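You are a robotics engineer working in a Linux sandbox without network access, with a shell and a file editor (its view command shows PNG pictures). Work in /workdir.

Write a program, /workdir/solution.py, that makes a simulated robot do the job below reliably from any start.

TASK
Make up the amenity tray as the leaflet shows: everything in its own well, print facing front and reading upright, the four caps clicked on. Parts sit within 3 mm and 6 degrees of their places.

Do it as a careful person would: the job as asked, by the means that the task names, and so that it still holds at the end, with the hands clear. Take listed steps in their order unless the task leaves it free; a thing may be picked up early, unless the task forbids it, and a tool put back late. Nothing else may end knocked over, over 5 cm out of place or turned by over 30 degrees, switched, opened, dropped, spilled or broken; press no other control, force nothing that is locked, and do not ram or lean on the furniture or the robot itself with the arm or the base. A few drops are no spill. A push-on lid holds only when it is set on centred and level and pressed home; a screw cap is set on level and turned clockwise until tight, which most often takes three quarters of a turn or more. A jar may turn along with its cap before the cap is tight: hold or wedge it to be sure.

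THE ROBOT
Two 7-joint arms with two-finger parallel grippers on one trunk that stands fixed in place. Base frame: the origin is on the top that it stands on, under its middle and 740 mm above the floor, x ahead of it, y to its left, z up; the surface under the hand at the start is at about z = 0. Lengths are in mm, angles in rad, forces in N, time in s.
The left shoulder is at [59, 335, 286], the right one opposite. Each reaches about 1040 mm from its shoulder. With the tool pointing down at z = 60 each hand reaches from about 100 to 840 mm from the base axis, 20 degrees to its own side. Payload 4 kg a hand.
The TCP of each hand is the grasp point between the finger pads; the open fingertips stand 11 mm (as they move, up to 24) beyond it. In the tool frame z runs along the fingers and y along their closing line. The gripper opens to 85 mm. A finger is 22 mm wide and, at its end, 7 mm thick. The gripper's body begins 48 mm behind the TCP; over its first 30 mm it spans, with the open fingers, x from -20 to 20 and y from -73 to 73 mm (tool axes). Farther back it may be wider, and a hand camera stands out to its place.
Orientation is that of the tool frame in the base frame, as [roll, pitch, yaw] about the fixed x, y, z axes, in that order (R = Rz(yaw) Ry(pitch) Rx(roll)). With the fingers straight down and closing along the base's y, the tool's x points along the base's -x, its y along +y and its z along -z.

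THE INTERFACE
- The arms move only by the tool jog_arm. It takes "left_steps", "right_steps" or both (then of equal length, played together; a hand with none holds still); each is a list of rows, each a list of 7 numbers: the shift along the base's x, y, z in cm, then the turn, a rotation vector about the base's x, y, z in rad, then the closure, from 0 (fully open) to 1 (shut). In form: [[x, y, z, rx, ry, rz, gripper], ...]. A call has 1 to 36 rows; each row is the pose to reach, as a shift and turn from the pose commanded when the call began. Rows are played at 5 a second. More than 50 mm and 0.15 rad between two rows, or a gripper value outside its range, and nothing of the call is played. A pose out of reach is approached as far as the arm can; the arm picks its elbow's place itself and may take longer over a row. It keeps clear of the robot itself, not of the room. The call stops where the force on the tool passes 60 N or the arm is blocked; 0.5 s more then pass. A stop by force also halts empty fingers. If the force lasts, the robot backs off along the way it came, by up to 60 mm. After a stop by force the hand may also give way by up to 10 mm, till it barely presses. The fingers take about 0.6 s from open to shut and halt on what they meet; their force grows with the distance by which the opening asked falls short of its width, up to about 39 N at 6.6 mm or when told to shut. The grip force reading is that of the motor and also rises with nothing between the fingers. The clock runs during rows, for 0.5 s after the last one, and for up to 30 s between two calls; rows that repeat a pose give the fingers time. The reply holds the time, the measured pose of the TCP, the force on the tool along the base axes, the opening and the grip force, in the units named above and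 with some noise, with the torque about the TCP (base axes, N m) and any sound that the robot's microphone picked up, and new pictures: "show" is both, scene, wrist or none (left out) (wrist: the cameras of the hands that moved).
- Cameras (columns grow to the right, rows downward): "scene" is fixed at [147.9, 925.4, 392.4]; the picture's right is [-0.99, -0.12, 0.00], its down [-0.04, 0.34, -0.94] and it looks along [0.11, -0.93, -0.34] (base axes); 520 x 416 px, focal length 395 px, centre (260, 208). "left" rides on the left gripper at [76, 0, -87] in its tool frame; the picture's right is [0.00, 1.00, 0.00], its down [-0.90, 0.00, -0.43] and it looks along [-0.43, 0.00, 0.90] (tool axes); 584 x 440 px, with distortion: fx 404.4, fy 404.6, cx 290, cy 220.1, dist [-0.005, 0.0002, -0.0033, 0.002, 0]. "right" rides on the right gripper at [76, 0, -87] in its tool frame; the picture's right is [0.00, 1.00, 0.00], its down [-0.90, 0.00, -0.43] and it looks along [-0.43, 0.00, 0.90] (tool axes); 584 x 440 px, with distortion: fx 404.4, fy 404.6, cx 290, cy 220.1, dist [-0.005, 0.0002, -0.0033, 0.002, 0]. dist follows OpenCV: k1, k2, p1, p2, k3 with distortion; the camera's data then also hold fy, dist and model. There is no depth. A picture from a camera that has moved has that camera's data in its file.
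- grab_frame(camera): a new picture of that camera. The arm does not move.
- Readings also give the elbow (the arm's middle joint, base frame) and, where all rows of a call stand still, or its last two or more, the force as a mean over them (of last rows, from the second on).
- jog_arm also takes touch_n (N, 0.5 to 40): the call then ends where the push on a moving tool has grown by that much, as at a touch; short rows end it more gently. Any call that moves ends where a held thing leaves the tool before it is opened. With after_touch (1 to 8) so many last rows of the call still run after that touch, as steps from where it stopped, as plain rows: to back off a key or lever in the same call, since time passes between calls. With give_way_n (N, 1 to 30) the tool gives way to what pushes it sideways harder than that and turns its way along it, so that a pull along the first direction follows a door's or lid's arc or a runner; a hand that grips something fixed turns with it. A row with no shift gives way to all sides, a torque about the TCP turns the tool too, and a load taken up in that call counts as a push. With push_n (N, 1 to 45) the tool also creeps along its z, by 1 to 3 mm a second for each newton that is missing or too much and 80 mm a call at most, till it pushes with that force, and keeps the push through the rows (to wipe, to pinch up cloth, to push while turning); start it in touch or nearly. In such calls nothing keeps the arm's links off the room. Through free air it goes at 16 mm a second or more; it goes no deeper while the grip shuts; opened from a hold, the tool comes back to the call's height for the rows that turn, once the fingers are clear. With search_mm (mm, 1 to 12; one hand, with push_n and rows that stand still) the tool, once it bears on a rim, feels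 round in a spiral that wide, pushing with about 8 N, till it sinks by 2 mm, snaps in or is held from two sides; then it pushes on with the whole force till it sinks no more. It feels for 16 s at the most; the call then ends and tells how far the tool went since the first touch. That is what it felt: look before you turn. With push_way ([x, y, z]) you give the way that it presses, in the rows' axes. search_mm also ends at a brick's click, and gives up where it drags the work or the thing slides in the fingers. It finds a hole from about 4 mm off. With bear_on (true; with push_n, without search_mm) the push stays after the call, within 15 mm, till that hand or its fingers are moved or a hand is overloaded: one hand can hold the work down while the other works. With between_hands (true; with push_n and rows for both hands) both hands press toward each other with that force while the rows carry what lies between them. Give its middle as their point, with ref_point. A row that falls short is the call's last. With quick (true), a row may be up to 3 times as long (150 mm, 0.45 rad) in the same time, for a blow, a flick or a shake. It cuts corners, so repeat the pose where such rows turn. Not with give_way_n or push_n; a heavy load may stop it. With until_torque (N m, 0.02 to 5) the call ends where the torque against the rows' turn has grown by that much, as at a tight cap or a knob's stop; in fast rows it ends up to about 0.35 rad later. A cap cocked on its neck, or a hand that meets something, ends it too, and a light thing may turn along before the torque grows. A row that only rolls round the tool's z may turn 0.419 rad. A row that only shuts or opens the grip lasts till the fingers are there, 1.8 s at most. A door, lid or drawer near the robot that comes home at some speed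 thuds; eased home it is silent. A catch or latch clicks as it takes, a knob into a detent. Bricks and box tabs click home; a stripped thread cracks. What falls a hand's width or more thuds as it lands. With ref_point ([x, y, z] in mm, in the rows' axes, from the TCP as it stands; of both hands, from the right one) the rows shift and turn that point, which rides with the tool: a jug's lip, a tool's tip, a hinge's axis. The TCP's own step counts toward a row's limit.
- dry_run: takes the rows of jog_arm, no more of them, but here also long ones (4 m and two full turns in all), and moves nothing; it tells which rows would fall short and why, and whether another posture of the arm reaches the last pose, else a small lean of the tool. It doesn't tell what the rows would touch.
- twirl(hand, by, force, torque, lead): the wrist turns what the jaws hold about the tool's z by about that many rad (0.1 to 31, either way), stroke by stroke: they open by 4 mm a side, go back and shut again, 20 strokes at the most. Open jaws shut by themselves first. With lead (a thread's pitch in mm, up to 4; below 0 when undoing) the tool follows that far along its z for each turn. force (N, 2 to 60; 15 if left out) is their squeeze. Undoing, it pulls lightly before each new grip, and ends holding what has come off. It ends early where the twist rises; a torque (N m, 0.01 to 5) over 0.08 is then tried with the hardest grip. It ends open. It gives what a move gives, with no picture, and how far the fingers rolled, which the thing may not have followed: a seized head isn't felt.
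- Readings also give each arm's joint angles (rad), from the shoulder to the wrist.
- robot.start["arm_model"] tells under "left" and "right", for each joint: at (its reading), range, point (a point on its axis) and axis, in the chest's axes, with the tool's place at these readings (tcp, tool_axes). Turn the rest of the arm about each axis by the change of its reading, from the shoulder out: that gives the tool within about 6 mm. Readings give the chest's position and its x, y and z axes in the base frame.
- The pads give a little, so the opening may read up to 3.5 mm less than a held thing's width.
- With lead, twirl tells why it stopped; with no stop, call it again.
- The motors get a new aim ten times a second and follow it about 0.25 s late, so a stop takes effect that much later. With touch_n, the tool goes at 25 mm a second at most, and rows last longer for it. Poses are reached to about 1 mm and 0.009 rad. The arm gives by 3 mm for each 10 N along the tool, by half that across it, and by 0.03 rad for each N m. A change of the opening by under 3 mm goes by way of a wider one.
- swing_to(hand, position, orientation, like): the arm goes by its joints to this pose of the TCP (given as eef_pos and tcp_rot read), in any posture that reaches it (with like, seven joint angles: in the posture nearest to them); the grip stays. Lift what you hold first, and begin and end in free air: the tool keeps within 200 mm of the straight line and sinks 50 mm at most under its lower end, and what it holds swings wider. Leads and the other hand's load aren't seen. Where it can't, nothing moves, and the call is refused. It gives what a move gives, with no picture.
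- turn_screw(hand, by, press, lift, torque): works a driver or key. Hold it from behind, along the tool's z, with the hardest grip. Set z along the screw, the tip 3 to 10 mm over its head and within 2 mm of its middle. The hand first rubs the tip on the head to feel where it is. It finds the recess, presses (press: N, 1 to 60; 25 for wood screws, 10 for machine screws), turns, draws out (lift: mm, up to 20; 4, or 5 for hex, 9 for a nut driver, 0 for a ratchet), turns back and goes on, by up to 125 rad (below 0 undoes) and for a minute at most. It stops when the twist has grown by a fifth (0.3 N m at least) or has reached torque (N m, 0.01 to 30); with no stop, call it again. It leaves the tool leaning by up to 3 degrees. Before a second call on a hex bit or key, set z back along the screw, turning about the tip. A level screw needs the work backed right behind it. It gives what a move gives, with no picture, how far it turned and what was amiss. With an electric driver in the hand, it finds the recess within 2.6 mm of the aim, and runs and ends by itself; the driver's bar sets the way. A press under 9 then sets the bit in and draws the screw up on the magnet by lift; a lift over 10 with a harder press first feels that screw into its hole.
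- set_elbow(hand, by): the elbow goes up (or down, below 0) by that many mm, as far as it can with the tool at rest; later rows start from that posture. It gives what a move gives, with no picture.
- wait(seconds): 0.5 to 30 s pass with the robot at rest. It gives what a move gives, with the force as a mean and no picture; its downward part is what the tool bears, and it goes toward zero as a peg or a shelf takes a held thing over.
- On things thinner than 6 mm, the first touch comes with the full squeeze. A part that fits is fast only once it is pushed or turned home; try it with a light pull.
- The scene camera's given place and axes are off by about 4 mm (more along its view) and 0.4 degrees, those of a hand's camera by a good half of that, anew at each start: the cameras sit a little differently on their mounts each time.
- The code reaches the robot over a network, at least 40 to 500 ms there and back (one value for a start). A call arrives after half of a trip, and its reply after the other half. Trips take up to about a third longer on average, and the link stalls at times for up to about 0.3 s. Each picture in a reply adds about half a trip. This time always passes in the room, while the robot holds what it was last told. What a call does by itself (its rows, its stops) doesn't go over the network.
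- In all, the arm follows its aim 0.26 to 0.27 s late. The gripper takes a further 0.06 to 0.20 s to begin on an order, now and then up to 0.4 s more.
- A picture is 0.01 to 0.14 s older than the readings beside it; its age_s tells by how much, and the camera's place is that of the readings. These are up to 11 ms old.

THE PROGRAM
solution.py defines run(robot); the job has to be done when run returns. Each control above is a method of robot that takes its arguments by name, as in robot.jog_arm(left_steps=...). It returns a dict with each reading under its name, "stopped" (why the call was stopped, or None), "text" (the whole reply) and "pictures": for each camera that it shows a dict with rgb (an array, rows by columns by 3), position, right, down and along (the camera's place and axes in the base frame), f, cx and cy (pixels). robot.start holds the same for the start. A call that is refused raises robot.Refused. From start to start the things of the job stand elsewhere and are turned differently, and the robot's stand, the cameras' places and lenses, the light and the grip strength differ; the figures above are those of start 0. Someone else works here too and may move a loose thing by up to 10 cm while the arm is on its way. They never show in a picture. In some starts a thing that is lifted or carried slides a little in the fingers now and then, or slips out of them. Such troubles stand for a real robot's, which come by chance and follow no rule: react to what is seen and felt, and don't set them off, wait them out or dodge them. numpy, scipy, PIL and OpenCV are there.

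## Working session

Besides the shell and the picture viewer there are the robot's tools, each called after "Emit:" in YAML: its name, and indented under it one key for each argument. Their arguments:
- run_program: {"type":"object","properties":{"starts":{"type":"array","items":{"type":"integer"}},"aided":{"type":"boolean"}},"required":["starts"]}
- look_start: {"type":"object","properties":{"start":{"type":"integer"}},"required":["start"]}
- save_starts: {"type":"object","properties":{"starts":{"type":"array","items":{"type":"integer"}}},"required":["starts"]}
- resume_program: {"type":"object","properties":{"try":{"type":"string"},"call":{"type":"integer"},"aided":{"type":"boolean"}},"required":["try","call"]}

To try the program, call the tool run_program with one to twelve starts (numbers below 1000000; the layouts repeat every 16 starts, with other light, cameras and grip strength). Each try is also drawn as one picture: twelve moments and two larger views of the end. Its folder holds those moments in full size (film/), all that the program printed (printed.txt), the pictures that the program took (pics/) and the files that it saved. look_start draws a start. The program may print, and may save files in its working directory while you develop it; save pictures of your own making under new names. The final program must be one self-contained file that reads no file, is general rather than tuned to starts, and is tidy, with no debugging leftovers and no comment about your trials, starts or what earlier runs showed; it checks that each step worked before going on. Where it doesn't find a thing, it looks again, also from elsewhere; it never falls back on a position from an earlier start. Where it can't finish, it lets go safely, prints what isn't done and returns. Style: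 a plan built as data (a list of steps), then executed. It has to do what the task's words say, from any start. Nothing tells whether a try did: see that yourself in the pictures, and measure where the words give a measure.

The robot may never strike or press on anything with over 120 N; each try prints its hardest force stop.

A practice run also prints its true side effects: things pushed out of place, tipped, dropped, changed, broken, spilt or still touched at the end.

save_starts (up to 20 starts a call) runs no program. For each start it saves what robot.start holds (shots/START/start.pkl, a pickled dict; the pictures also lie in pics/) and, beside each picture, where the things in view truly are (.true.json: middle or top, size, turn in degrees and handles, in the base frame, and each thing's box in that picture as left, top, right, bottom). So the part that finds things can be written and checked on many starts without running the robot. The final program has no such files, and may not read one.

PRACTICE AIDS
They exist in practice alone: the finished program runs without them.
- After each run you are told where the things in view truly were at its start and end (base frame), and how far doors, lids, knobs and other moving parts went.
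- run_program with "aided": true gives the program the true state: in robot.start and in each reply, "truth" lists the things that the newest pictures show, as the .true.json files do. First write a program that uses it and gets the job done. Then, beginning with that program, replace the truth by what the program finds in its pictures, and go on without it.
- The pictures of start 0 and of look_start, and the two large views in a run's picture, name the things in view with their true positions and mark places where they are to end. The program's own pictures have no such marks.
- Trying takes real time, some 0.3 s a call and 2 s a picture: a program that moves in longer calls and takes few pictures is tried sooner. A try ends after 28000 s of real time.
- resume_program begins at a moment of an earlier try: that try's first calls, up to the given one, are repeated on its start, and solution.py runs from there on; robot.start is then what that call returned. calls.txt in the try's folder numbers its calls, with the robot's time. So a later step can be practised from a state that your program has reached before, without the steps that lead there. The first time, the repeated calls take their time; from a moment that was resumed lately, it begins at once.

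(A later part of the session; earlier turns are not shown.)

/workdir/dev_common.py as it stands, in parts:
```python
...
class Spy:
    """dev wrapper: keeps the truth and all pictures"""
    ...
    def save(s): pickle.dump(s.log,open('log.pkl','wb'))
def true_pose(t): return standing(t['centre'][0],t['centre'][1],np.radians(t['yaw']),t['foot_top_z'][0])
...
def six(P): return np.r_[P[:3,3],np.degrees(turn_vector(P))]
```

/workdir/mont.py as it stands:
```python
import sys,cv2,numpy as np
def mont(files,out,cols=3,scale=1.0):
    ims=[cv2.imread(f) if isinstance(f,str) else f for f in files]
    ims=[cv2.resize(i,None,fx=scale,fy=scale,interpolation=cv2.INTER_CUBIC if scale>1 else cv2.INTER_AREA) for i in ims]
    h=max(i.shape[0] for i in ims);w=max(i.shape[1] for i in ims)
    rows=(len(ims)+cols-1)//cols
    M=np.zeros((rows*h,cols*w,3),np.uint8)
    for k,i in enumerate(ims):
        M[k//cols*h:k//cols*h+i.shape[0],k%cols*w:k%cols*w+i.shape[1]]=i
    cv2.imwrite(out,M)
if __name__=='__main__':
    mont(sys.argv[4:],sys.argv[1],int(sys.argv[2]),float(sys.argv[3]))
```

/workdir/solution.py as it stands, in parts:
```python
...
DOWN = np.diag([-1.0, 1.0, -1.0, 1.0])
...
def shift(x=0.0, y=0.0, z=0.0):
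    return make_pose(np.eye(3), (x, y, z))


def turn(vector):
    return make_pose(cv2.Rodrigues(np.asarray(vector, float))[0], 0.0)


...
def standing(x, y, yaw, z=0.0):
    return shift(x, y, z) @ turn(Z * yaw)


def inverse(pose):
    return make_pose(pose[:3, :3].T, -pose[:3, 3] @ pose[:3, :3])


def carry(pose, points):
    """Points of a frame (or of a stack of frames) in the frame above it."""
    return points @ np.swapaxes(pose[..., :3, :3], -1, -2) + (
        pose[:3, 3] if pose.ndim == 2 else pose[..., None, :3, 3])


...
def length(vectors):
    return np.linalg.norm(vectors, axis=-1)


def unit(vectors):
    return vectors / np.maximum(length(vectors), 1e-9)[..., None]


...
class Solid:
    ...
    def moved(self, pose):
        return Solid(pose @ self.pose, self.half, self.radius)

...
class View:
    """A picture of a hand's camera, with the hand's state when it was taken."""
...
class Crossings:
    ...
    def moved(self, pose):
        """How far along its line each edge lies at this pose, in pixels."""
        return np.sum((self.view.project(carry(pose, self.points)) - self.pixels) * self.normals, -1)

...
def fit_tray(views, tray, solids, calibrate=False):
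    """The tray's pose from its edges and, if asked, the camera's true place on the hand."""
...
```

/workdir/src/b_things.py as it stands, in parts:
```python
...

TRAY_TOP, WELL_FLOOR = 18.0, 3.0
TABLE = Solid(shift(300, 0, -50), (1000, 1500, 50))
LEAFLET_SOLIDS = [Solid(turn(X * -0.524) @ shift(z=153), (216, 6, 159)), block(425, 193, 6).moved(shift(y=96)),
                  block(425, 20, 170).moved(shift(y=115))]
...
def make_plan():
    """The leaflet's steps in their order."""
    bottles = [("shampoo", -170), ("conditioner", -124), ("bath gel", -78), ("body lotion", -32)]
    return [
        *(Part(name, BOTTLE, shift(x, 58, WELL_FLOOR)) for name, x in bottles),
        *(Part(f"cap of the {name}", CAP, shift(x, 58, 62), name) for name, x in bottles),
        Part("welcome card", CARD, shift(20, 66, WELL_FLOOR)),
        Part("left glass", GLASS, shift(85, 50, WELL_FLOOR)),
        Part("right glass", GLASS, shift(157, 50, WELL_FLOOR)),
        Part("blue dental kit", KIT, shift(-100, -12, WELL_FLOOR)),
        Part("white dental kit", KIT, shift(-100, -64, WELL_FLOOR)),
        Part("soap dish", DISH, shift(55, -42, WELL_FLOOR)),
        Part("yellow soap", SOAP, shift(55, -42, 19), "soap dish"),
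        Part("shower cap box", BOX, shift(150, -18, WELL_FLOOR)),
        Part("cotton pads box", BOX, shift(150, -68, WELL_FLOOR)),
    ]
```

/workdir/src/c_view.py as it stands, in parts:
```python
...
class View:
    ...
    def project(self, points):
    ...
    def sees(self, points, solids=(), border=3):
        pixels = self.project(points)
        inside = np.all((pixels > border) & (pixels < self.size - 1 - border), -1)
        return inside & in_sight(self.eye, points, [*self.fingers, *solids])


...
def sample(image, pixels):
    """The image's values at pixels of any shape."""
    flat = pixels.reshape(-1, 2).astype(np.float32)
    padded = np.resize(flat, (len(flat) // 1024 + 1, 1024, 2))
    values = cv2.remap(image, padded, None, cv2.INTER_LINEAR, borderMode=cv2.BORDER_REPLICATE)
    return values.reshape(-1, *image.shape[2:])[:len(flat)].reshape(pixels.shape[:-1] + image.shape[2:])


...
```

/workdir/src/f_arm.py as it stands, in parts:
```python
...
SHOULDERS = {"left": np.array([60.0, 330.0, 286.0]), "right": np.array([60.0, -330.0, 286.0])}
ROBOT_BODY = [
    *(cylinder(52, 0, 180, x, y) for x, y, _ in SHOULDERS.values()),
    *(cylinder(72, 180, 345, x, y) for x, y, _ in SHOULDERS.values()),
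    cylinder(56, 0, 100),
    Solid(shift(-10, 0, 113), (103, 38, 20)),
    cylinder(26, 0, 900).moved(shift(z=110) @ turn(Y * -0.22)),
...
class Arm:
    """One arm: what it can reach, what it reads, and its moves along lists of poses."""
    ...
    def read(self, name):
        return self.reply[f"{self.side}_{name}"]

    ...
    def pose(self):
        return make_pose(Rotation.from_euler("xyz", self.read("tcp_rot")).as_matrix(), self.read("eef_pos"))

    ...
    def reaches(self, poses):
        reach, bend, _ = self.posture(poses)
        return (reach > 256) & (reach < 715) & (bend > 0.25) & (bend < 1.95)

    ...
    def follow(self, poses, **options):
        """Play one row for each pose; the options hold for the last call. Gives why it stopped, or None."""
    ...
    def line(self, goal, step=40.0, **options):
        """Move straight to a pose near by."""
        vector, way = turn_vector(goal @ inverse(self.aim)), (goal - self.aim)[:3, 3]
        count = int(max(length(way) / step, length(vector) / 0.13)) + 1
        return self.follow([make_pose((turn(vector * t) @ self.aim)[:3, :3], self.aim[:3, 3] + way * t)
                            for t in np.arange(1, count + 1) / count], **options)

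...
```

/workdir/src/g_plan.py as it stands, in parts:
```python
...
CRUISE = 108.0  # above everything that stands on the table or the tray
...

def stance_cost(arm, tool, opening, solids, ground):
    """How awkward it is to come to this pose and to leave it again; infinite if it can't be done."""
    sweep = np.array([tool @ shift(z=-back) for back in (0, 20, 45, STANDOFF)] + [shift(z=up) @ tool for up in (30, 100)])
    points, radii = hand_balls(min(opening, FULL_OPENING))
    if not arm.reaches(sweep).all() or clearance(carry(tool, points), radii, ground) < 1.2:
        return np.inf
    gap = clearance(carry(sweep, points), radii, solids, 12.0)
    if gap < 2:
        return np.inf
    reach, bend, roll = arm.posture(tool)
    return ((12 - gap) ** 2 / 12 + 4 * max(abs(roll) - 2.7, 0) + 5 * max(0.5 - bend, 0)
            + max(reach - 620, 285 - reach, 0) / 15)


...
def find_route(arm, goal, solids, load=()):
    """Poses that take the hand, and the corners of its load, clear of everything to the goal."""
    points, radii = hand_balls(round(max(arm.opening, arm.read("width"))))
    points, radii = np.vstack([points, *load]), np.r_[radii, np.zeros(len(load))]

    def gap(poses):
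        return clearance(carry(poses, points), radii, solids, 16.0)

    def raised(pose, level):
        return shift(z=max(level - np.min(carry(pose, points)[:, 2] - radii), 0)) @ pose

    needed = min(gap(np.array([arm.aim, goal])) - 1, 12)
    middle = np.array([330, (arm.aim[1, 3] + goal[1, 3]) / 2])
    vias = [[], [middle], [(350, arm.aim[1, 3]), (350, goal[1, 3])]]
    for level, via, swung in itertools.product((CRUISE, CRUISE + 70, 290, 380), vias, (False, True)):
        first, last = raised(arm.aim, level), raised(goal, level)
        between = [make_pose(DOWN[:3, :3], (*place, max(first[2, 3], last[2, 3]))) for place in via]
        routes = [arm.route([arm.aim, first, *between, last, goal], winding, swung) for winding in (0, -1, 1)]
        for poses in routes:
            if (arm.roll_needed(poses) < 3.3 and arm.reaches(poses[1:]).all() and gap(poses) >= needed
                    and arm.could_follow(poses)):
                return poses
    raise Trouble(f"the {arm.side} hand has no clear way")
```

View /workdir/runs/006_start2/film.png

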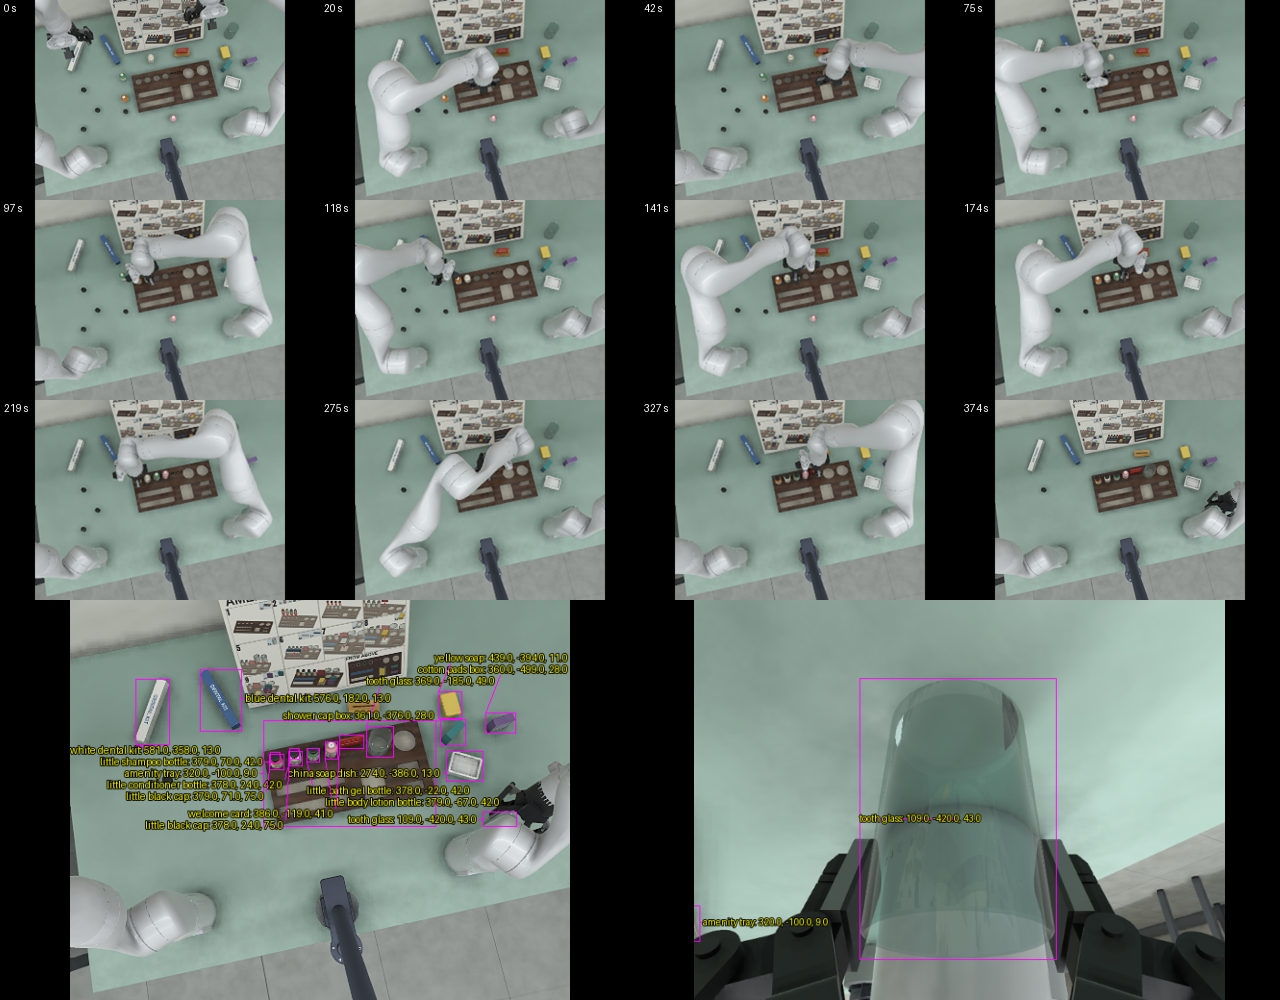

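```bash
cd /workdir
python3 - <<'E'
import pickle,cv2
from mont import mont
log=pickle.load(open('runs/006_start2/log.pkl','rb'))
ims=[cv2.imdecode(list(r['pictures'].values())[0]['rgb'],1)[...,::-1] for r in log if r['tag'] in('conditioner','cap of the conditioner','welcome card','left glass')]
mont(ims,'v/m.png',4,.8)
E
```

```text
(no output)
```

View /workdir/v/m.png

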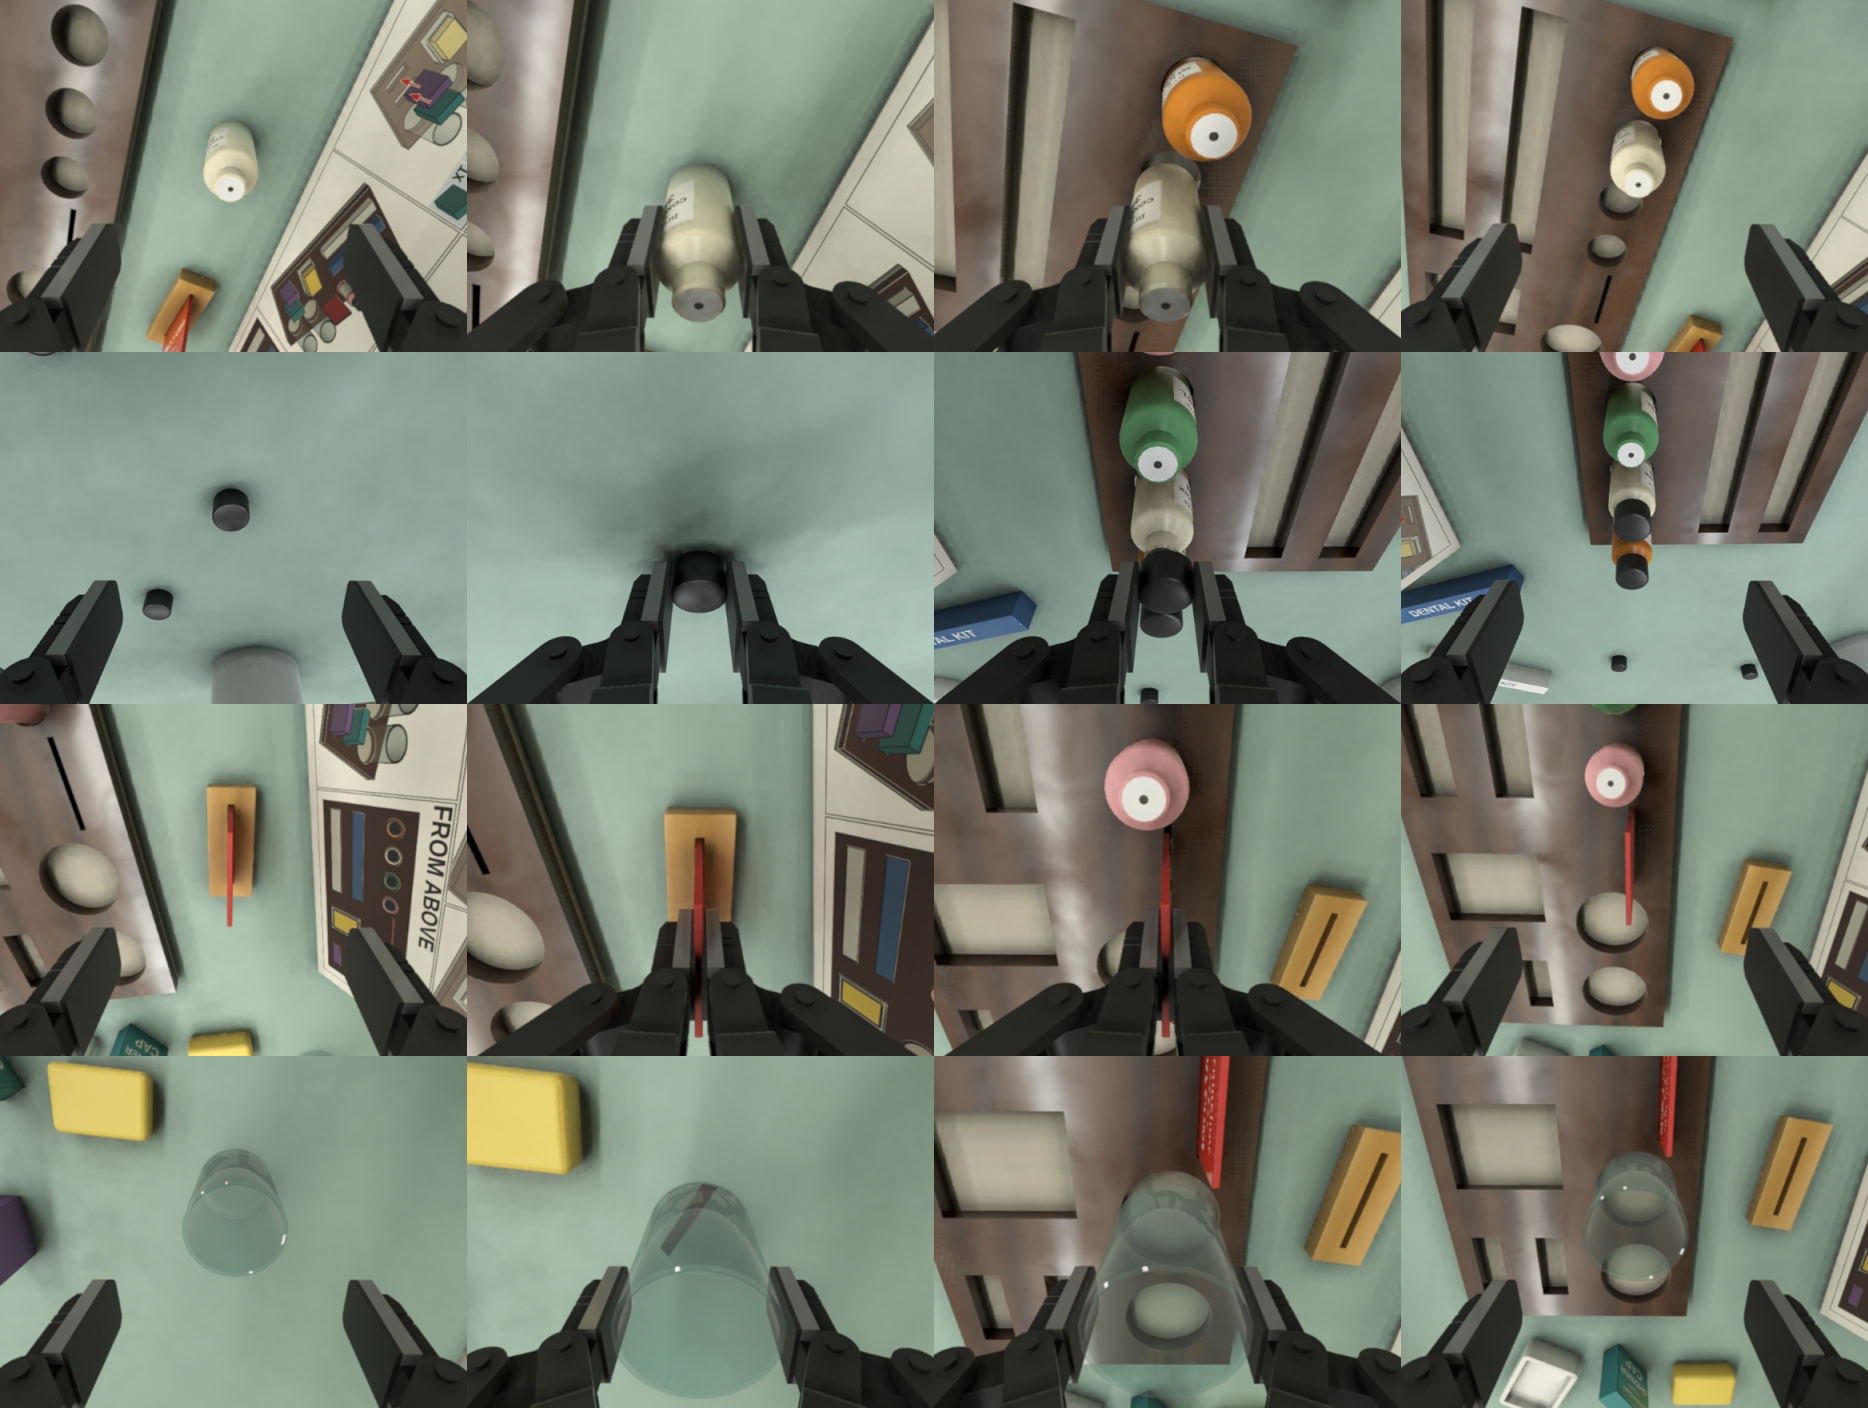

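```bash
cd /workdir; python3 - <<'E'
import pickle
log=pickle.load(open('runs/006_start2/log.pkl','rb'))
print([len(r['truth']) for r in log]); print([t['name'][-8:] for t in log[30]['truth']])
import re
s=open('src/g_plan.py').read()
s=s.replace('''    def raised(pose, level):
        return shift(z=max(level - np.min(carry(pose, points)[:, 2] - radii), 0)) @ pose
''','''    def raised(pose, level, ring):
        out = (pose[:3, 3] - arm.shoulder)[:2]
        up = level - np.min(carry(pose, points)[:, 2] - radii)
        return shift(*unit(out) * max(ring - length(out), 0), max(up, 0)) @ pose
''').replace('''    for level, via, swung in itertools.product((CRUISE, CRUISE + 70, 290, 380), vias, (False, True)):
        first, last = raised(arm.aim, level), raised(goal, level)
''','''    for level, via, ring, swung in itertools.product((CRUISE, CRUISE + 70, 290, 380), vias, (160, 270), (False, True)):
        first, last = raised(arm.aim, level, ring), raised(goal, level, ring)
''').replace('''def stance_cost''','''def looking_at(point, heading, slant, distance):
    """The tool's pose that has the point in the free middle of the hand's picture, seen so far off the vertical."""
    return shift(*point) @ turn(Z * heading) @ turn(Y * -slant) @ shift(z=distance) @ turn(Y * 0.36) @ DOWN @ shift(-76, 0, 87)


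def stance_cost''')
open('src/g_plan.py','w').write(s)
s=open('src/b_things.py').read()
s=s.replace('18.0, 3.0','18.0, 6.0').replace('shift(x, 58, 62)','shift(x, 58, 68)')
open('src/b_things.py','w').write(s)
E
sed -i 's/reach > 256/reach > 252/' src/f_arm.py
cat > e5.py <<'E'
SURVEY=[(480,130,0.0,0.2,520),(500,520,0.7,0.2,520),(130,600,2.8,0.25,520),(150,140,3.3,0.3,500)]
def run(robot):
    robot=Spy(robot)
    try: run2(robot)
    finally: robot.save()
def run2(robot):
    arms=[Arm(robot,s) for s in SHOULDERS]
    tray=true_pose(robot.start['truth'][0])
    fixed=ROBOT_BODY+[s.moved(standing(490,y,-np.pi/2)) for s in LEAFLET_SOLIDS for y in (-300,100)]
    def travel(arm,goal,look=False):
        poses=find_route(arm,goal,fixed)
        why=arm.follow([*poses,*[goal]*(2*look)],**({'show':'wrist'} if look else {}))
        if why: print('   STOP',why)
        if look: return View(arm)
    for arm in arms:
        arm.line(shift(z=370-arm.aim[2,3])@arm.aim); travel(arm,arm.rest)
    for arm in arms:
        robot.tag='survey'
        for x,y,h,s,d in SURVEY: travel(arm,looking_at((x,y*arm.outward,0),h*arm.outward,s,d),True)
        robot.tag='calib'
        views=[]
        for yaw,u,d in ((3.9,0,340),(3.0,-60,240),(1.6,60,240),(.6,-60,330)):
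            try: views.append(travel(arm,looking_at(carry(tray,np.array([u*arm.outward,0,18.])),yaw*arm.outward,.36,d),look=True))
            except Trouble as e: print(e,yaw)
        t2,q=fit_tray(views,tray,[],True)
        print('calib',six(arm.lens_fix),six(inverse(tray)@t2)[[0,1,5]],round(q,2))
        travel(arm,arm.rest)
E
cat src/{a_head,b_things,c_view,f_arm,g_plan}.py dev_common.py e5.py > solution.py
```

```text
[16, 16, 16, 16, 16, 16, 16, 16, 16, 16, 16, 16, 16, 16, 16, 16, 16, 16, 16, 16, 16, 16, 16, 16, 16, 16, 16, 16, 16, 16, 16, 16, 16, 16, 16, 16, 16, 16, 16, 16, 16, 16, 16, 16, 16, 16, 16]
['ity tray', 'o bottle', 'r bottle', 'l bottle', 'n bottle', 'th glass', 'th glass', 'ntal kit', 'ntal kit', ' cap box', 'pads box', 'oap dish', 'low soap', 'ome card', 'lack cap', 'lack cap']
```

Emit:
run_program:
  starts: [0,7,10,12,15]
  aided: true

```text
start 0: the program ran to its end; ended at 68 s after 42 calls; force stops 0; side effects: none; picture: runs/007_start0/film.png
truly, at the start (base frame, mm): amenity tray middle [342.0, -40.0, 9.0], turned -81.0 degrees; little shampoo bottle middle [516.0, 311.0, 36.0], turned 110.0 degrees; little conditioner bottle middle [355.0, 256.0, 36.0], turned 151.0 degrees; little bath gel bottle middle [442.0, 363.0, 36.0], turned 28.0 degrees; little body lotion bottle middle [508.0, 148.0, 36.0], turned -101.0 degrees; tooth glass middle [578.0, -282.0, 43.0], turned -180.0 degrees; tooth glass middle [572.0, -421.0, 43.0], turned 164.0 degrees; blue dental kit middle [592.0, 320.0, 13.0], turned 107.0 degrees; white dental kit middle [177.0, 371.0, 13.0], turned 93.0 degrees; shower cap box middle [109.0, -541.0, 28.0], turned 54.0 degrees; cotton pads box middle [228.0, -495.0, 28.0], turned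 -149.0 degrees; china soap dish middle [199.0, -318.0, 13.0], turned -56.0 degrees; yellow soap middle [355.0, -397.0, 11.0], turned -141.0 degrees; welcome card middle [504.0, -189.0, 38.0], turned -87.0 degrees; little black cap middle [242.0, 275.0, 8.0], turned 89.0 degrees; little black cap middle [430.0, 227.0, 8.0], turned 87.0 degrees
truly, at the end (base frame, mm): amenity tray middle [342.0, -40.0, 9.0], turned -81.0 degrees; little shampoo bottle middle [516.0, 311.0, 36.0], turned 110.0 degrees; little conditioner bottle middle [355.0, 256.0, 36.0], turned 151.0 degrees; little bath gel bottle middle [442.0, 363.0, 36.0], turned 28.0 degrees; little body lotion bottle middle [508.0, 148.0, 36.0], turned -101.0 degrees; tooth glass middle [578.0, -282.0, 43.0], turned -180.0 degrees; tooth glass middle [572.0, -421.0, 43.0], turned 164.0 degrees; blue dental kit middle [592.0, 320.0, 13.0], turned 107.0 degrees; white dental kit middle [177.0, 371.0, 13.0], turned 93.0 degrees; shower cap box middle [109.0, -541.0, 28.0], turned 54.0 degrees; cotton pads box middle [228.0, -495.0, 28.0], turned -149.0 degrees; china soap dish middle [199.0, -318.0, 13.0], turned -56.0 degrees; yellow soap middle [355.0, -397.0, 11.0], turned -141.0 degrees; welcome card middle [504.0, -189.0, 38.0], turned -87.0 degrees; little black cap middle [242.0, 275.0, 8.0], turned 89.0 degrees; little black cap middle [430.0, 227.0, 8.0], turned 87.0 degrees
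calib [-0.3  -1.91 -4.78 -0.04  0.24 -0.02] [-0.27 -0.96 -0.03] 0.91
calib [-1.95 -1.11  2.23 -0.38  0.38 -0.06] [ 0.96  0.68 -0.15] 0.94

start 7: the program ran to its end; ended at 68 s after 42 calls; force stops 0; side effects: none; picture: runs/007_start7/film.png
truly, at the start (base frame, mm): amenity tray middle [347.0, -121.0, 9.0], turned -92.0 degrees; little shampoo bottle middle [419.0, 251.0, 36.0], turned -174.0 degrees; little conditioner bottle middle [495.0, 358.0, 36.0], turned -133.0 degrees; little bath gel bottle middle [484.0, -43.0, 36.0], turned -52.0 degrees; little body lotion bottle middle [209.0, 372.0, 36.0], turned 32.0 degrees; tooth glass middle [470.0, -574.0, 43.0], turned -102.0 degrees; tooth glass middle [275.0, -631.0, 43.0], turned -110.0 degrees; blue dental kit middle [659.0, 70.0, 13.0], turned -40.0 degrees; white dental kit middle [437.0, 143.0, 13.0], turned 173.0 degrees; shower cap box middle [206.0, -525.0, 28.0], turned 176.0 degrees; cotton pads box middle [471.0, -457.0, 28.0], turned 57.0 degrees; china soap dish middle [307.0, -521.0, 13.0], turned 103.0 degrees; yellow soap middle [299.0, -384.0, 11.0], turned 180.0 degrees; welcome card middle [507.0, -190.0, 38.0], turned -86.0 degrees; little black cap middle [168.0, 225.0, 8.0], turned 119.0 degrees; card block middle [507.0, -190.0, 7.0], turned -86.0 degrees
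truly, at the end (base frame, mm): amenity tray middle [347.0, -121.0, 9.0], turned -92.0 degrees; little shampoo bottle middle [419.0, 251.0, 36.0], turned -174.0 degrees; little conditioner bottle middle [495.0, 358.0, 36.0], turned -133.0 degrees; little bath gel bottle middle [484.0, -43.0, 36.0], turned -52.0 degrees; tooth glass middle [470.0, -574.0, 43.0], turned -102.0 degrees; tooth glass middle [275.0, -631.0, 43.0], turned -110.0 degrees; blue dental kit middle [659.0, 70.0, 13.0], turned -40.0 degrees; white dental kit middle [437.0, 143.0, 13.0], turned 173.0 degrees; shower cap box middle [206.0, -525.0, 28.0], turned 176.0 degrees; cotton pads box middle [471.0, -457.0, 28.0], turned 57.0 degrees; china soap dish middle [307.0, -521.0, 13.0], turned 103.0 degrees; yellow soap middle [299.0, -384.0, 11.0], turned 180.0 degrees; welcome card middle [507.0, -190.0, 38.0], turned -86.0 degrees; little black cap middle [286.0, 197.0, 8.0], turned 110.0 degrees
calib [ 1.38  2.31 -2.06 -0.1  -0.25  0.12] [-0.06  0.35  0.45] 0.92
calib [ 1.7  -0.36 -3.48 -0.17 -0.   -0.15] [ 0.67 -1.04  0.56] 0.91

start 10: the program ran to its end; ended at 78 s after 41 calls; force stops 0; side effects: none; picture: runs/007_start10/film.png
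truly, at the start (base frame, mm): amenity tray middle [298.0, -292.0, 9.0], turned -106.0 degrees; little shampoo bottle middle [478.0, -34.0, 36.0], turned 38.0 degrees; little conditioner bottle middle [157.0, 11.0, 36.0], turned 43.0 degrees; little bath gel bottle middle [327.0, -3.0, 36.0], turned 41.0 degrees; little body lotion bottle middle [90.0, 182.0, 36.0], turned -178.0 degrees; tooth glass middle [490.0, -498.0, 43.0], turned 85.0 degrees; tooth glass middle [370.0, -745.0, 43.0], turned 59.0 degrees; blue dental kit middle [552.0, 75.0, 13.0], turned -92.0 degrees; white dental kit middle [448.0, 133.0, 13.0], turned 60.0 degrees; cotton pads box middle [641.0, -532.0, 28.0], turned -88.0 degrees; china soap dish middle [87.0, -471.0, 13.0], turned -178.0 degrees; yellow soap middle [399.0, -566.0, 11.0], turned -117.0 degrees; welcome card middle [485.0, -251.0, 38.0], turned -82.0 degrees; little black cap middle [237.0, 46.0, 8.0], turned 76.0 degrees; little black cap middle [265.0, 101.0, 8.0], turned 95.0 degrees; little black cap middle [326.0, 163.0, 8.0], turned 59.0 degrees
truly, at the end (base frame, mm): amenity tray middle [298.0, -292.0, 9.0], turned -106.0 degrees; little shampoo bottle middle [478.0, -34.0, 36.0], turned 38.0 degrees; little conditioner bottle middle [157.0, 11.0, 36.0], turned 43.0 degrees; little bath gel bottle middle [327.0, -3.0, 36.0], turned 41.0 degrees; little body lotion bottle middle [90.0, 182.0, 36.0], turned -178.0 degrees; tooth glass middle [490.0, -498.0, 43.0], turned 85.0 degrees; tooth glass middle [370.0, -745.0, 43.0], turned 59.0 degrees; blue dental kit middle [552.0, 75.0, 13.0], turned -92.0 degrees; white dental kit middle [448.0, 133.0, 13.0], turned 60.0 degrees; shower cap box middle [284.0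, -692.0, 28.0], turned -105.0 degrees; cotton pads box middle [641.0, -532.0, 28.0], turned -88.0 degrees; china soap dish middle [87.0, -471.0, 13.0], turned -178.0 degrees; yellow soap middle [399.0, -566.0, 11.0], turned -117.0 degrees; welcome card middle [485.0, -251.0, 38.0], turned -82.0 degrees; little black cap middle [237.0, 46.0, 8.0], turned 76.0 degrees; little black cap middle [265.0, 101.0, 8.0], turned 95.0 degrees
the left hand has no clear way 1.6
calib [-1.43 -0.63 -0.86 -0.28 -0.06 -0.19] [-0.78 -0.91  0.43] 0.91
calib [ 0.99 -0.88  0.42 -0.11  0.24 -0.19] [-0.86  0.5   0.32] 0.91

start 12: the program ran to its end; ended at 84 s after 43 calls; force stops 0; side effects: none; picture: runs/007_start12/film.png
truly, at the start (base frame, mm): amenity tray middle [347.0, 130.0, 9.0], turned -91.0 degrees; little shampoo bottle middle [270.0, 468.0, 36.0], turned 70.0 degrees; little conditioner bottle middle [57.0, 511.0, 36.0], turned -137.0 degrees; little bath gel bottle middle [119.0, 494.0, 36.0], turned 94.0 degrees; little body lotion bottle middle [343.0, 433.0, 36.0], turned -153.0 degrees; tooth glass middle [604.0, -230.0, 43.0], turned -17.0 degrees; tooth glass middle [195.0, -91.0, 43.0], turned 32.0 degrees; blue dental kit middle [546.0, 544.0, 13.0], turned -42.0 degrees; white dental kit middle [429.0, 458.0, 13.0], turned -102.0 degrees; shower cap box middle [466.0, -180.0, 28.0], turned 110.0 degrees; cotton pads box middle [316.0, -151.0, 28.0], turned -86.0 degrees; china soap dish middle [549.0, -67.0, 13.0], turned 88.0 degrees; yellow soap middle [63.0, -182.0, 11.0], turned -129.0 degrees; welcome card middle [489.0, 56.0, 38.0], turned -88.0 degrees; little black cap middle [213.0, 463.0, 8.0], turned 61.0 degrees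; little black cap middle [263.0, 563.0, 8.0], turned 112.0 degrees
truly, at the end (base frame, mm): amenity tray middle [347.0, 130.0, 9.0], turned -91.0 degrees; little shampoo bottle middle [270.0, 468.0, 36.0], turned 70.0 degrees; little conditioner bottle middle [57.0, 511.0, 36.0], turned -137.0 degrees; little bath gel bottle middle [119.0, 494.0, 36.0], turned 94.0 degrees; little body lotion bottle middle [343.0, 433.0, 36.0], turned -153.0 degrees; tooth glass middle [195.0, -91.0, 43.0], turned 32.0 degrees; blue dental kit middle [546.0, 544.0, 13.0], turned -42.0 degrees; white dental kit middle [429.0, 458.0, 13.0], turned -102.0 degrees; cotton pads box middle [316.0, -151.0, 28.0], turned -86.0 degrees; china soap dish middle [549.0, -67.0, 13.0], turned 88.0 degrees; yellow soap middle [63.0, -182.0, 11.0], turned -129.0 degrees; welcome card middle [489.0, 56.0, 38.0], turned -88.0 degrees; little black cap middle [213.0, 463.0, 8.0], turned 61.0 degrees; little black cap middle [263.0, 563.0, 8.0], turned 112.0 degrees; little black cap middle [174.0, 601.0, 8.0], turned 108.0 degrees; little black cap middle [396.0, 641.0, 8.0], turned 92.0 degrees
calib [ 0.91 -1.51 -0.68 -0.08  0.09 -0.08] [-0.05  0.9   0.56] 0.93
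calib [-0.87  1.94  3.88 -0.34  0.28 -0.08] [-1.55  0.54  0.54] 0.89

start 15: the program ran to its end; ended at 70 s after 42 calls; force stops 0; side effects: none; picture: runs/007_start15/film.png
truly, at the start (base frame, mm): amenity tray middle [260.0, -202.0, 9.0], turned -90.0 degrees; little shampoo bottle middle [423.0, 78.0, 36.0], turned -71.0 degrees; little conditioner bottle middle [446.0, -222.0, 36.0], turned -165.0 degrees; little bath gel bottle middle [416.0, 320.0, 36.0], turned -148.0 degrees; little body lotion bottle middle [227.0, 364.0, 36.0], turned -48.0 degrees; tooth glass middle [413.0, -461.0, 43.0], turned -35.0 degrees; tooth glass middle [201.0, -493.0, 43.0], turned 115.0 degrees; blue dental kit middle [299.0, 82.0, 13.0], turned -158.0 degrees; white dental kit middle [31.0, 152.0, 13.0], turned 98.0 degrees; shower cap box middle [121.0, -542.0, 28.0], turned -46.0 degrees; cotton pads box middle [546.0, -461.0, 28.0], turned 132.0 degrees; yellow soap middle [315.0, -699.0, 11.0], turned 168.0 degrees; welcome card middle [434.0, -344.0, 38.0], turned -100.0 degrees; little black cap middle [176.0, 139.0, 8.0], turned 88.0 degrees; little black cap middle [405.0, 170.0, 8.0], turned 76.0 degrees; little black cap middle [137.0, 186.0, 8.0], turned 93.0 degrees
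truly, at the end (base frame, mm): amenity tray middle [260.0, -202.0, 9.0], turned -90.0 degrees; little shampoo bottle middle [423.0, 78.0, 36.0], turned -71.0 degrees; little conditioner bottle middle [446.0, -222.0, 36.0], turned -165.0 degrees; little bath gel bottle middle [416.0, 320.0, 36.0], turned -148.0 degrees; little body lotion bottle middle [227.0, 364.0, 36.0], turned -48.0 degrees; tooth glass middle [413.0, -461.0, 43.0], turned -35.0 degrees; tooth glass middle [201.0, -493.0, 43.0], turned 115.0 degrees; blue dental kit middle [299.0, 82.0, 13.0], turned -158.0 degrees; white dental kit middle [31.0, 152.0, 13.0], turned 98.0 degrees; shower cap box middle [121.0, -542.0, 28.0], turned -46.0 degrees; cotton pads box middle [546.0, -461.0, 28.0], turned 132.0 degrees; china soap dish middle [404.0, -650.0, 13.0], turned -179.0 degrees; yellow soap middle [315.0, -699.0, 11.0], turned 168.0 degrees; welcome card middle [434.0, -344.0, 38.0], turned -100.0 degrees; little black cap middle [176.0, 139.0, 8.0], turned 88.0 degrees; little black cap middle [405.0, 170.0, 8.0], turned 76.0 degrees
calib [-1.45  0.6   0.19  0.01  0.23 -0.07] [-0.58  0.34 -0.2 ] 0.9
calib [-1.06  3.53  0.75 -0.12  0.38 -0.14] [ 0.78 -1.27 -0.36] 0.9
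```

```bash
cd /workdir; ls runs
```

```text
002_start2
003_start2
004_start2
005_start2
006_start2
007_start0
007_start10
007_start12
007_start15
007_start7
```

```bash
cd /workdir; cat > logs.py <<'E'
import pickle,cv2,glob
def load(d):
    log=pickle.load(open(d+'/log.pkl','rb'))
    for r in log:
        for p in r['pictures'].values(): p['rgb']=cv2.imdecode(p['rgb'],1)
    return log
def img(r): return list(r['pictures'].values())[0]['rgb'][...,::-1].copy()
E
python3 - <<'E'
from logs import *
from mont import mont
mont([img(r) for d in ('runs/007_start7','runs/007_start12') for r in load(d) if r['tag']=='survey'],'v/m.png',4,.8)
E
```

```text
(no output)
```

View /workdir/v/m.png

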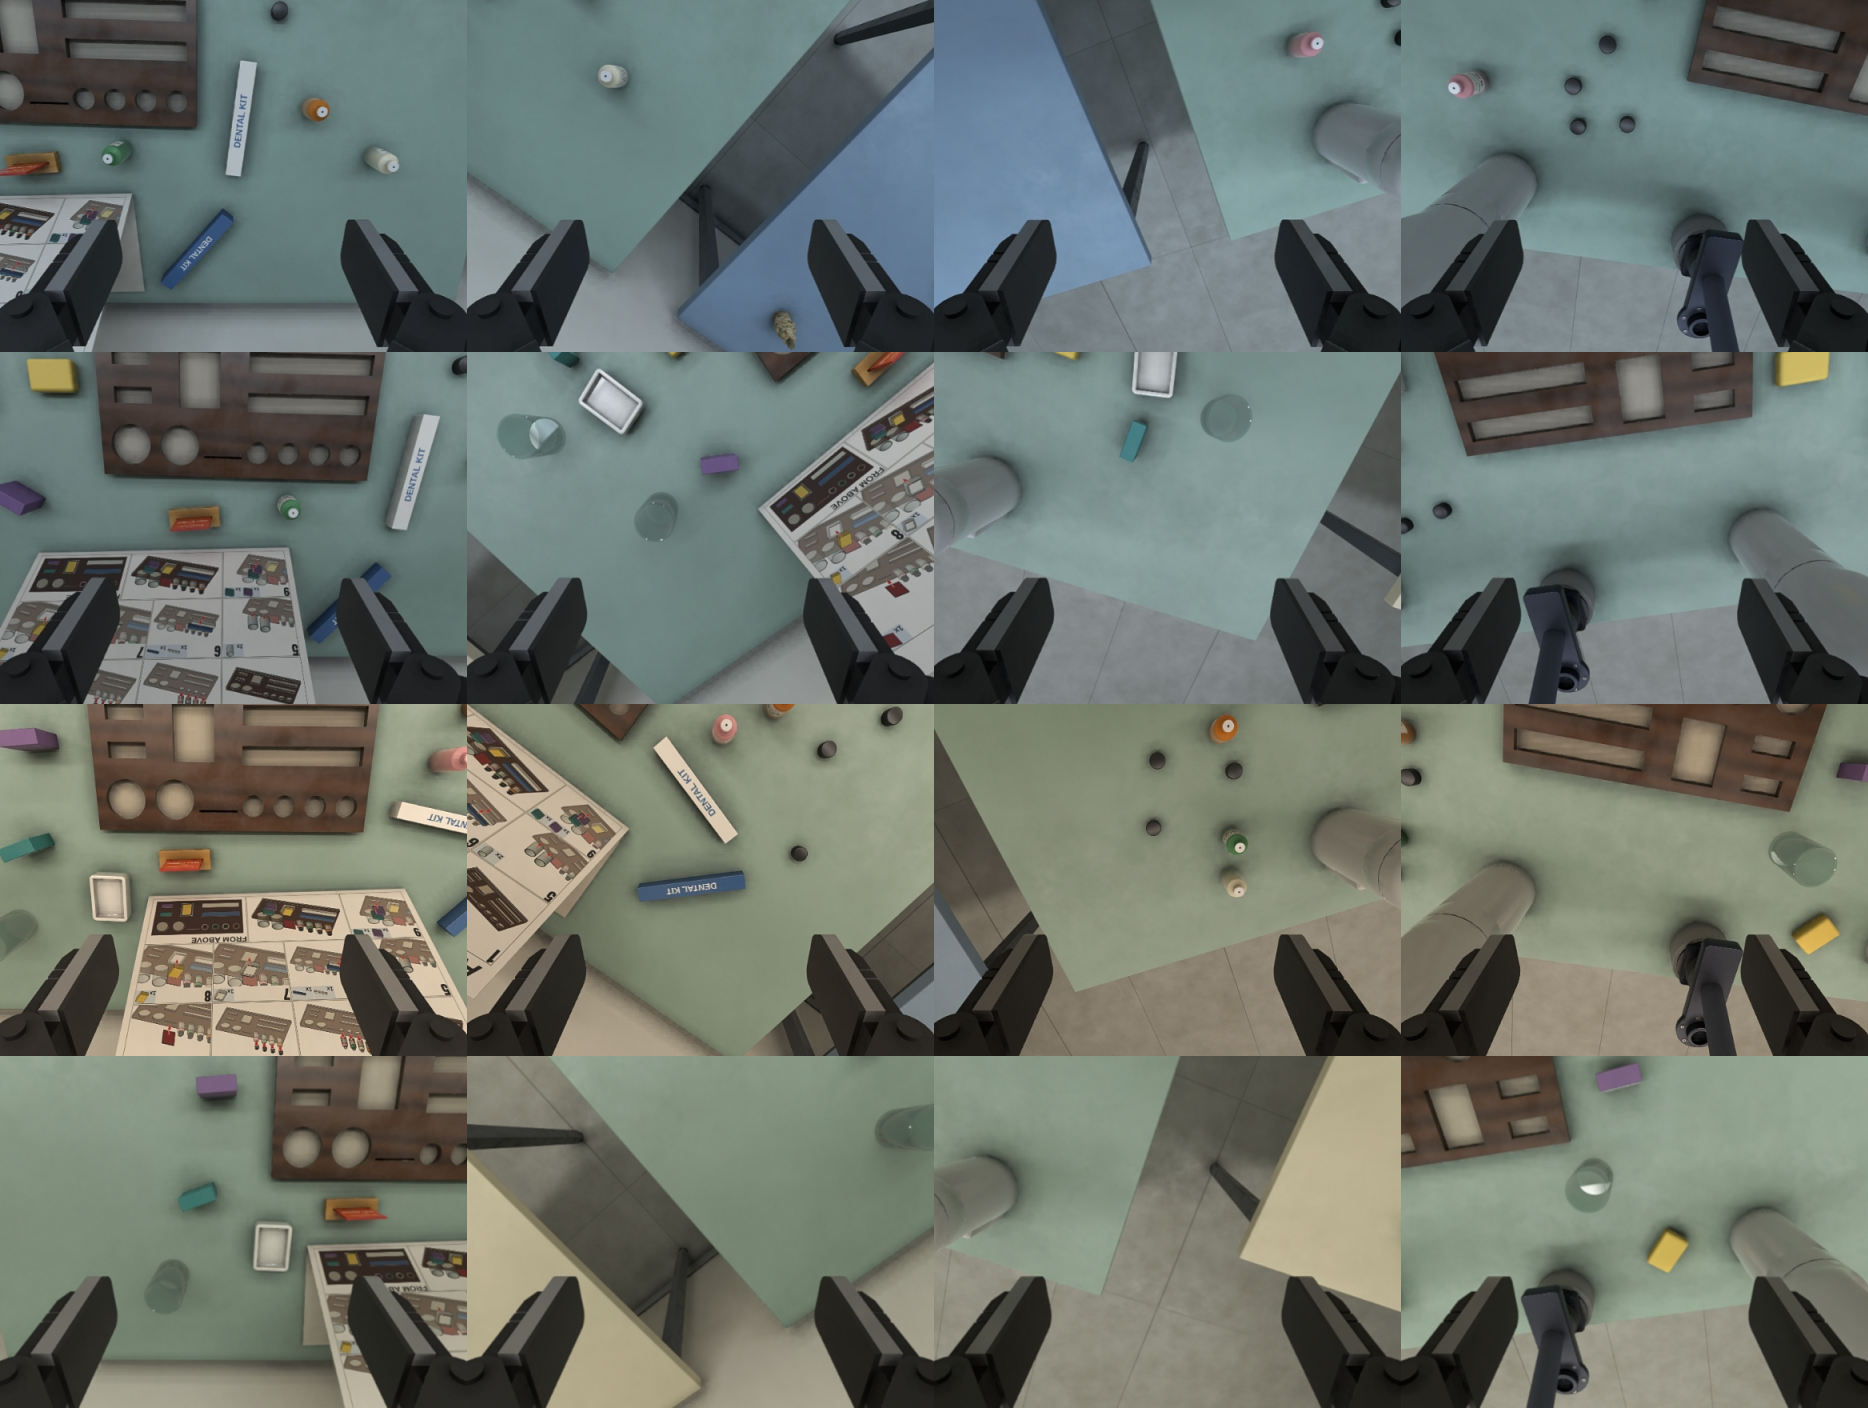

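```bash
cd /workdir; cat > /tmp/col.py <<'E'
import sys; sys.path.insert(0,'.')
from logs import *
exec(''.join(open(f).read() for f in ['src/a_head.py','src/b_things.py','src/c_view.py','src/f_arm.py','dev_common.py']))
import collections
class R: pass
S=collections.defaultdict(list)
for d in sorted(glob.glob('runs/007*')):
    log=load(d); tabs=[]
    for r in log[1:]:
        R.start=r; side=list(r['pictures'])[0]; v=View(Arm(R,side))
        l=np.log(cv2.GaussianBlur(v.rgb,(0,0),.7)+10); F=np.dstack([l[...,0]-l[...,1],l[...,2]-l[...,1],l.mean(2)])
        m=(F[...,0]+F[...,1]<-.13)&(F[...,0]+F[...,1]>-.45)&(F[...,0]<-.0)&(F[...,2]>4)
        tab=np.median(F[m],0); tabs.append(tab)
        for t in r['truth']:
            P=true_pose(t); sz=np.array(t['size'])
            pts=carry(P,(np.random.rand(300,3)-[.5,.5,0])*sz*[.6,.6,.7]+[0,0,sz[2]*.15])
            if v.sees(pts).mean()>.9: S[t['name']].append(sample(F,v.project(pts))-tab)
    tabs=np.array(tabs); print(d,tabs[:7].min(0),tabs[:7].max(0),tabs[8:].min(0),tabs[8:].max(0))
im=np.full((1000,1000,3),255,np.uint8)
from mont import mont
ims=[]
for k,v in S.items():
    a=np.vstack(v); m=np.array([np.median(x,0) for x in v]); print(k,len(v),np.percentile(m,5,0),np.median(m,0),np.percentile(m,95,0))
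    H=np.histogram2d(a[:,1],a[:,0],240,[[-1.2,1.2],[-1.2,1.2]])[0]; im=cv2.cvtColor((255-np.clip(np.log1p(H)*70,0,255)).astype(np.uint8),8)
    for x in range(20,240,50): cv2.line(im,(x,0),(x,240),(255,200,200));cv2.line(im,(0,x),(240,x),(255,200,200))
    cv2.putText(im,k,(0,235),0,.5,(0,0,255)); ims.append(im)
mont(ims,'v/m.png',5)
E
python3 /tmp/col.py
```

```text
runs/007_start0 [-0.1  -0.14  4.97] [-0.09 -0.14  5.14] [-0.08 -0.14  5.12] [-0.07 -0.13  5.31]
runs/007_start10 [-0.18 -0.07  4.8 ] [-0.16 -0.06  4.95] [-0.15 -0.09  4.83] [-0.14 -0.07  5.12]
runs/007_start12 [-0.06 -0.16  4.93] [-0.04 -0.15  5.06] [-0.11 -0.14  4.76] [-0.1  -0.12  5.04]
runs/007_start15 [-0.07 -0.13  4.75] [-0.06 -0.12  4.9 ] [-0.13 -0.08  4.75] [-0.12 -0.06  5.12]
runs/007_start7 [-0.21 -0.    4.76] [-0.19  0.01  4.95] [-0.17 -0.03  4.79] [-0.16 -0.02  5.02]
amenity tray 44 [ 0.19 -0.07 -0.67] [ 0.24 -0.02 -0.47] [ 0.32  0.01 -0.26]
little shampoo bottle 9 [ 0.41 -0.62 -0.46] [ 0.53 -0.55 -0.31] [ 0.56 -0.28 -0.07]
little conditioner bottle 8 [ 0.14 -0.07  0.  ] [ 0.15 -0.05  0.17] [ 0.17 -0.04  0.28]
little bath gel bottle 15 [-0.26 -0.26 -0.5 ] [-0.24 -0.25 -0.38] [-0.2  -0.21 -0.19]
little body lotion bottle 10 [ 0.31  0.04 -0.27] [ 0.4   0.07 -0.04] [0.43 0.08 0.15]
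blue dental kit 8 [-0.18  0.28 -0.33] [-0.14  0.34 -0.3 ] [-0.06  0.36 -0.15]
welcome card 20 [ 0.7  -0.36 -0.8 ] [ 0.78 -0.23 -0.49] [ 1.14 -0.04 -0.36]
little black cap 30 [ 0.11  0.06 -1.01] [ 0.12  0.07 -0.76] [ 0.13  0.08 -0.43]
white dental kit 8 [0.08 0.05 0.27] [0.12 0.08 0.36] [0.13 0.12 0.42]
china soap dish 12 [0.09 0.04 0.27] [0.13 0.04 0.31] [0.13 0.09 0.43]
tooth glass 16 [-0.07 -0.02 -0.36] [-0.03 -0.01 -0.26] [-0.    0.   -0.11]
yellow soap 11 [ 0.19 -0.59  0.02] [ 0.25 -0.54  0.12] [ 0.26 -0.49  0.18]
shower cap box 8 [-0.46  0.05 -0.52] [-0.39  0.06 -0.29] [-0.33  0.07 -0.21]
cotton pads box 10 [ 0.2   0.24 -0.47] [ 0.31  0.38 -0.22] [ 0.33  0.41 -0.11]
card block 2 [ 0.46 -0.43 -0.71] [ 0.46 -0.43 -0.67] [ 0.47 -0.42 -0.64]
```

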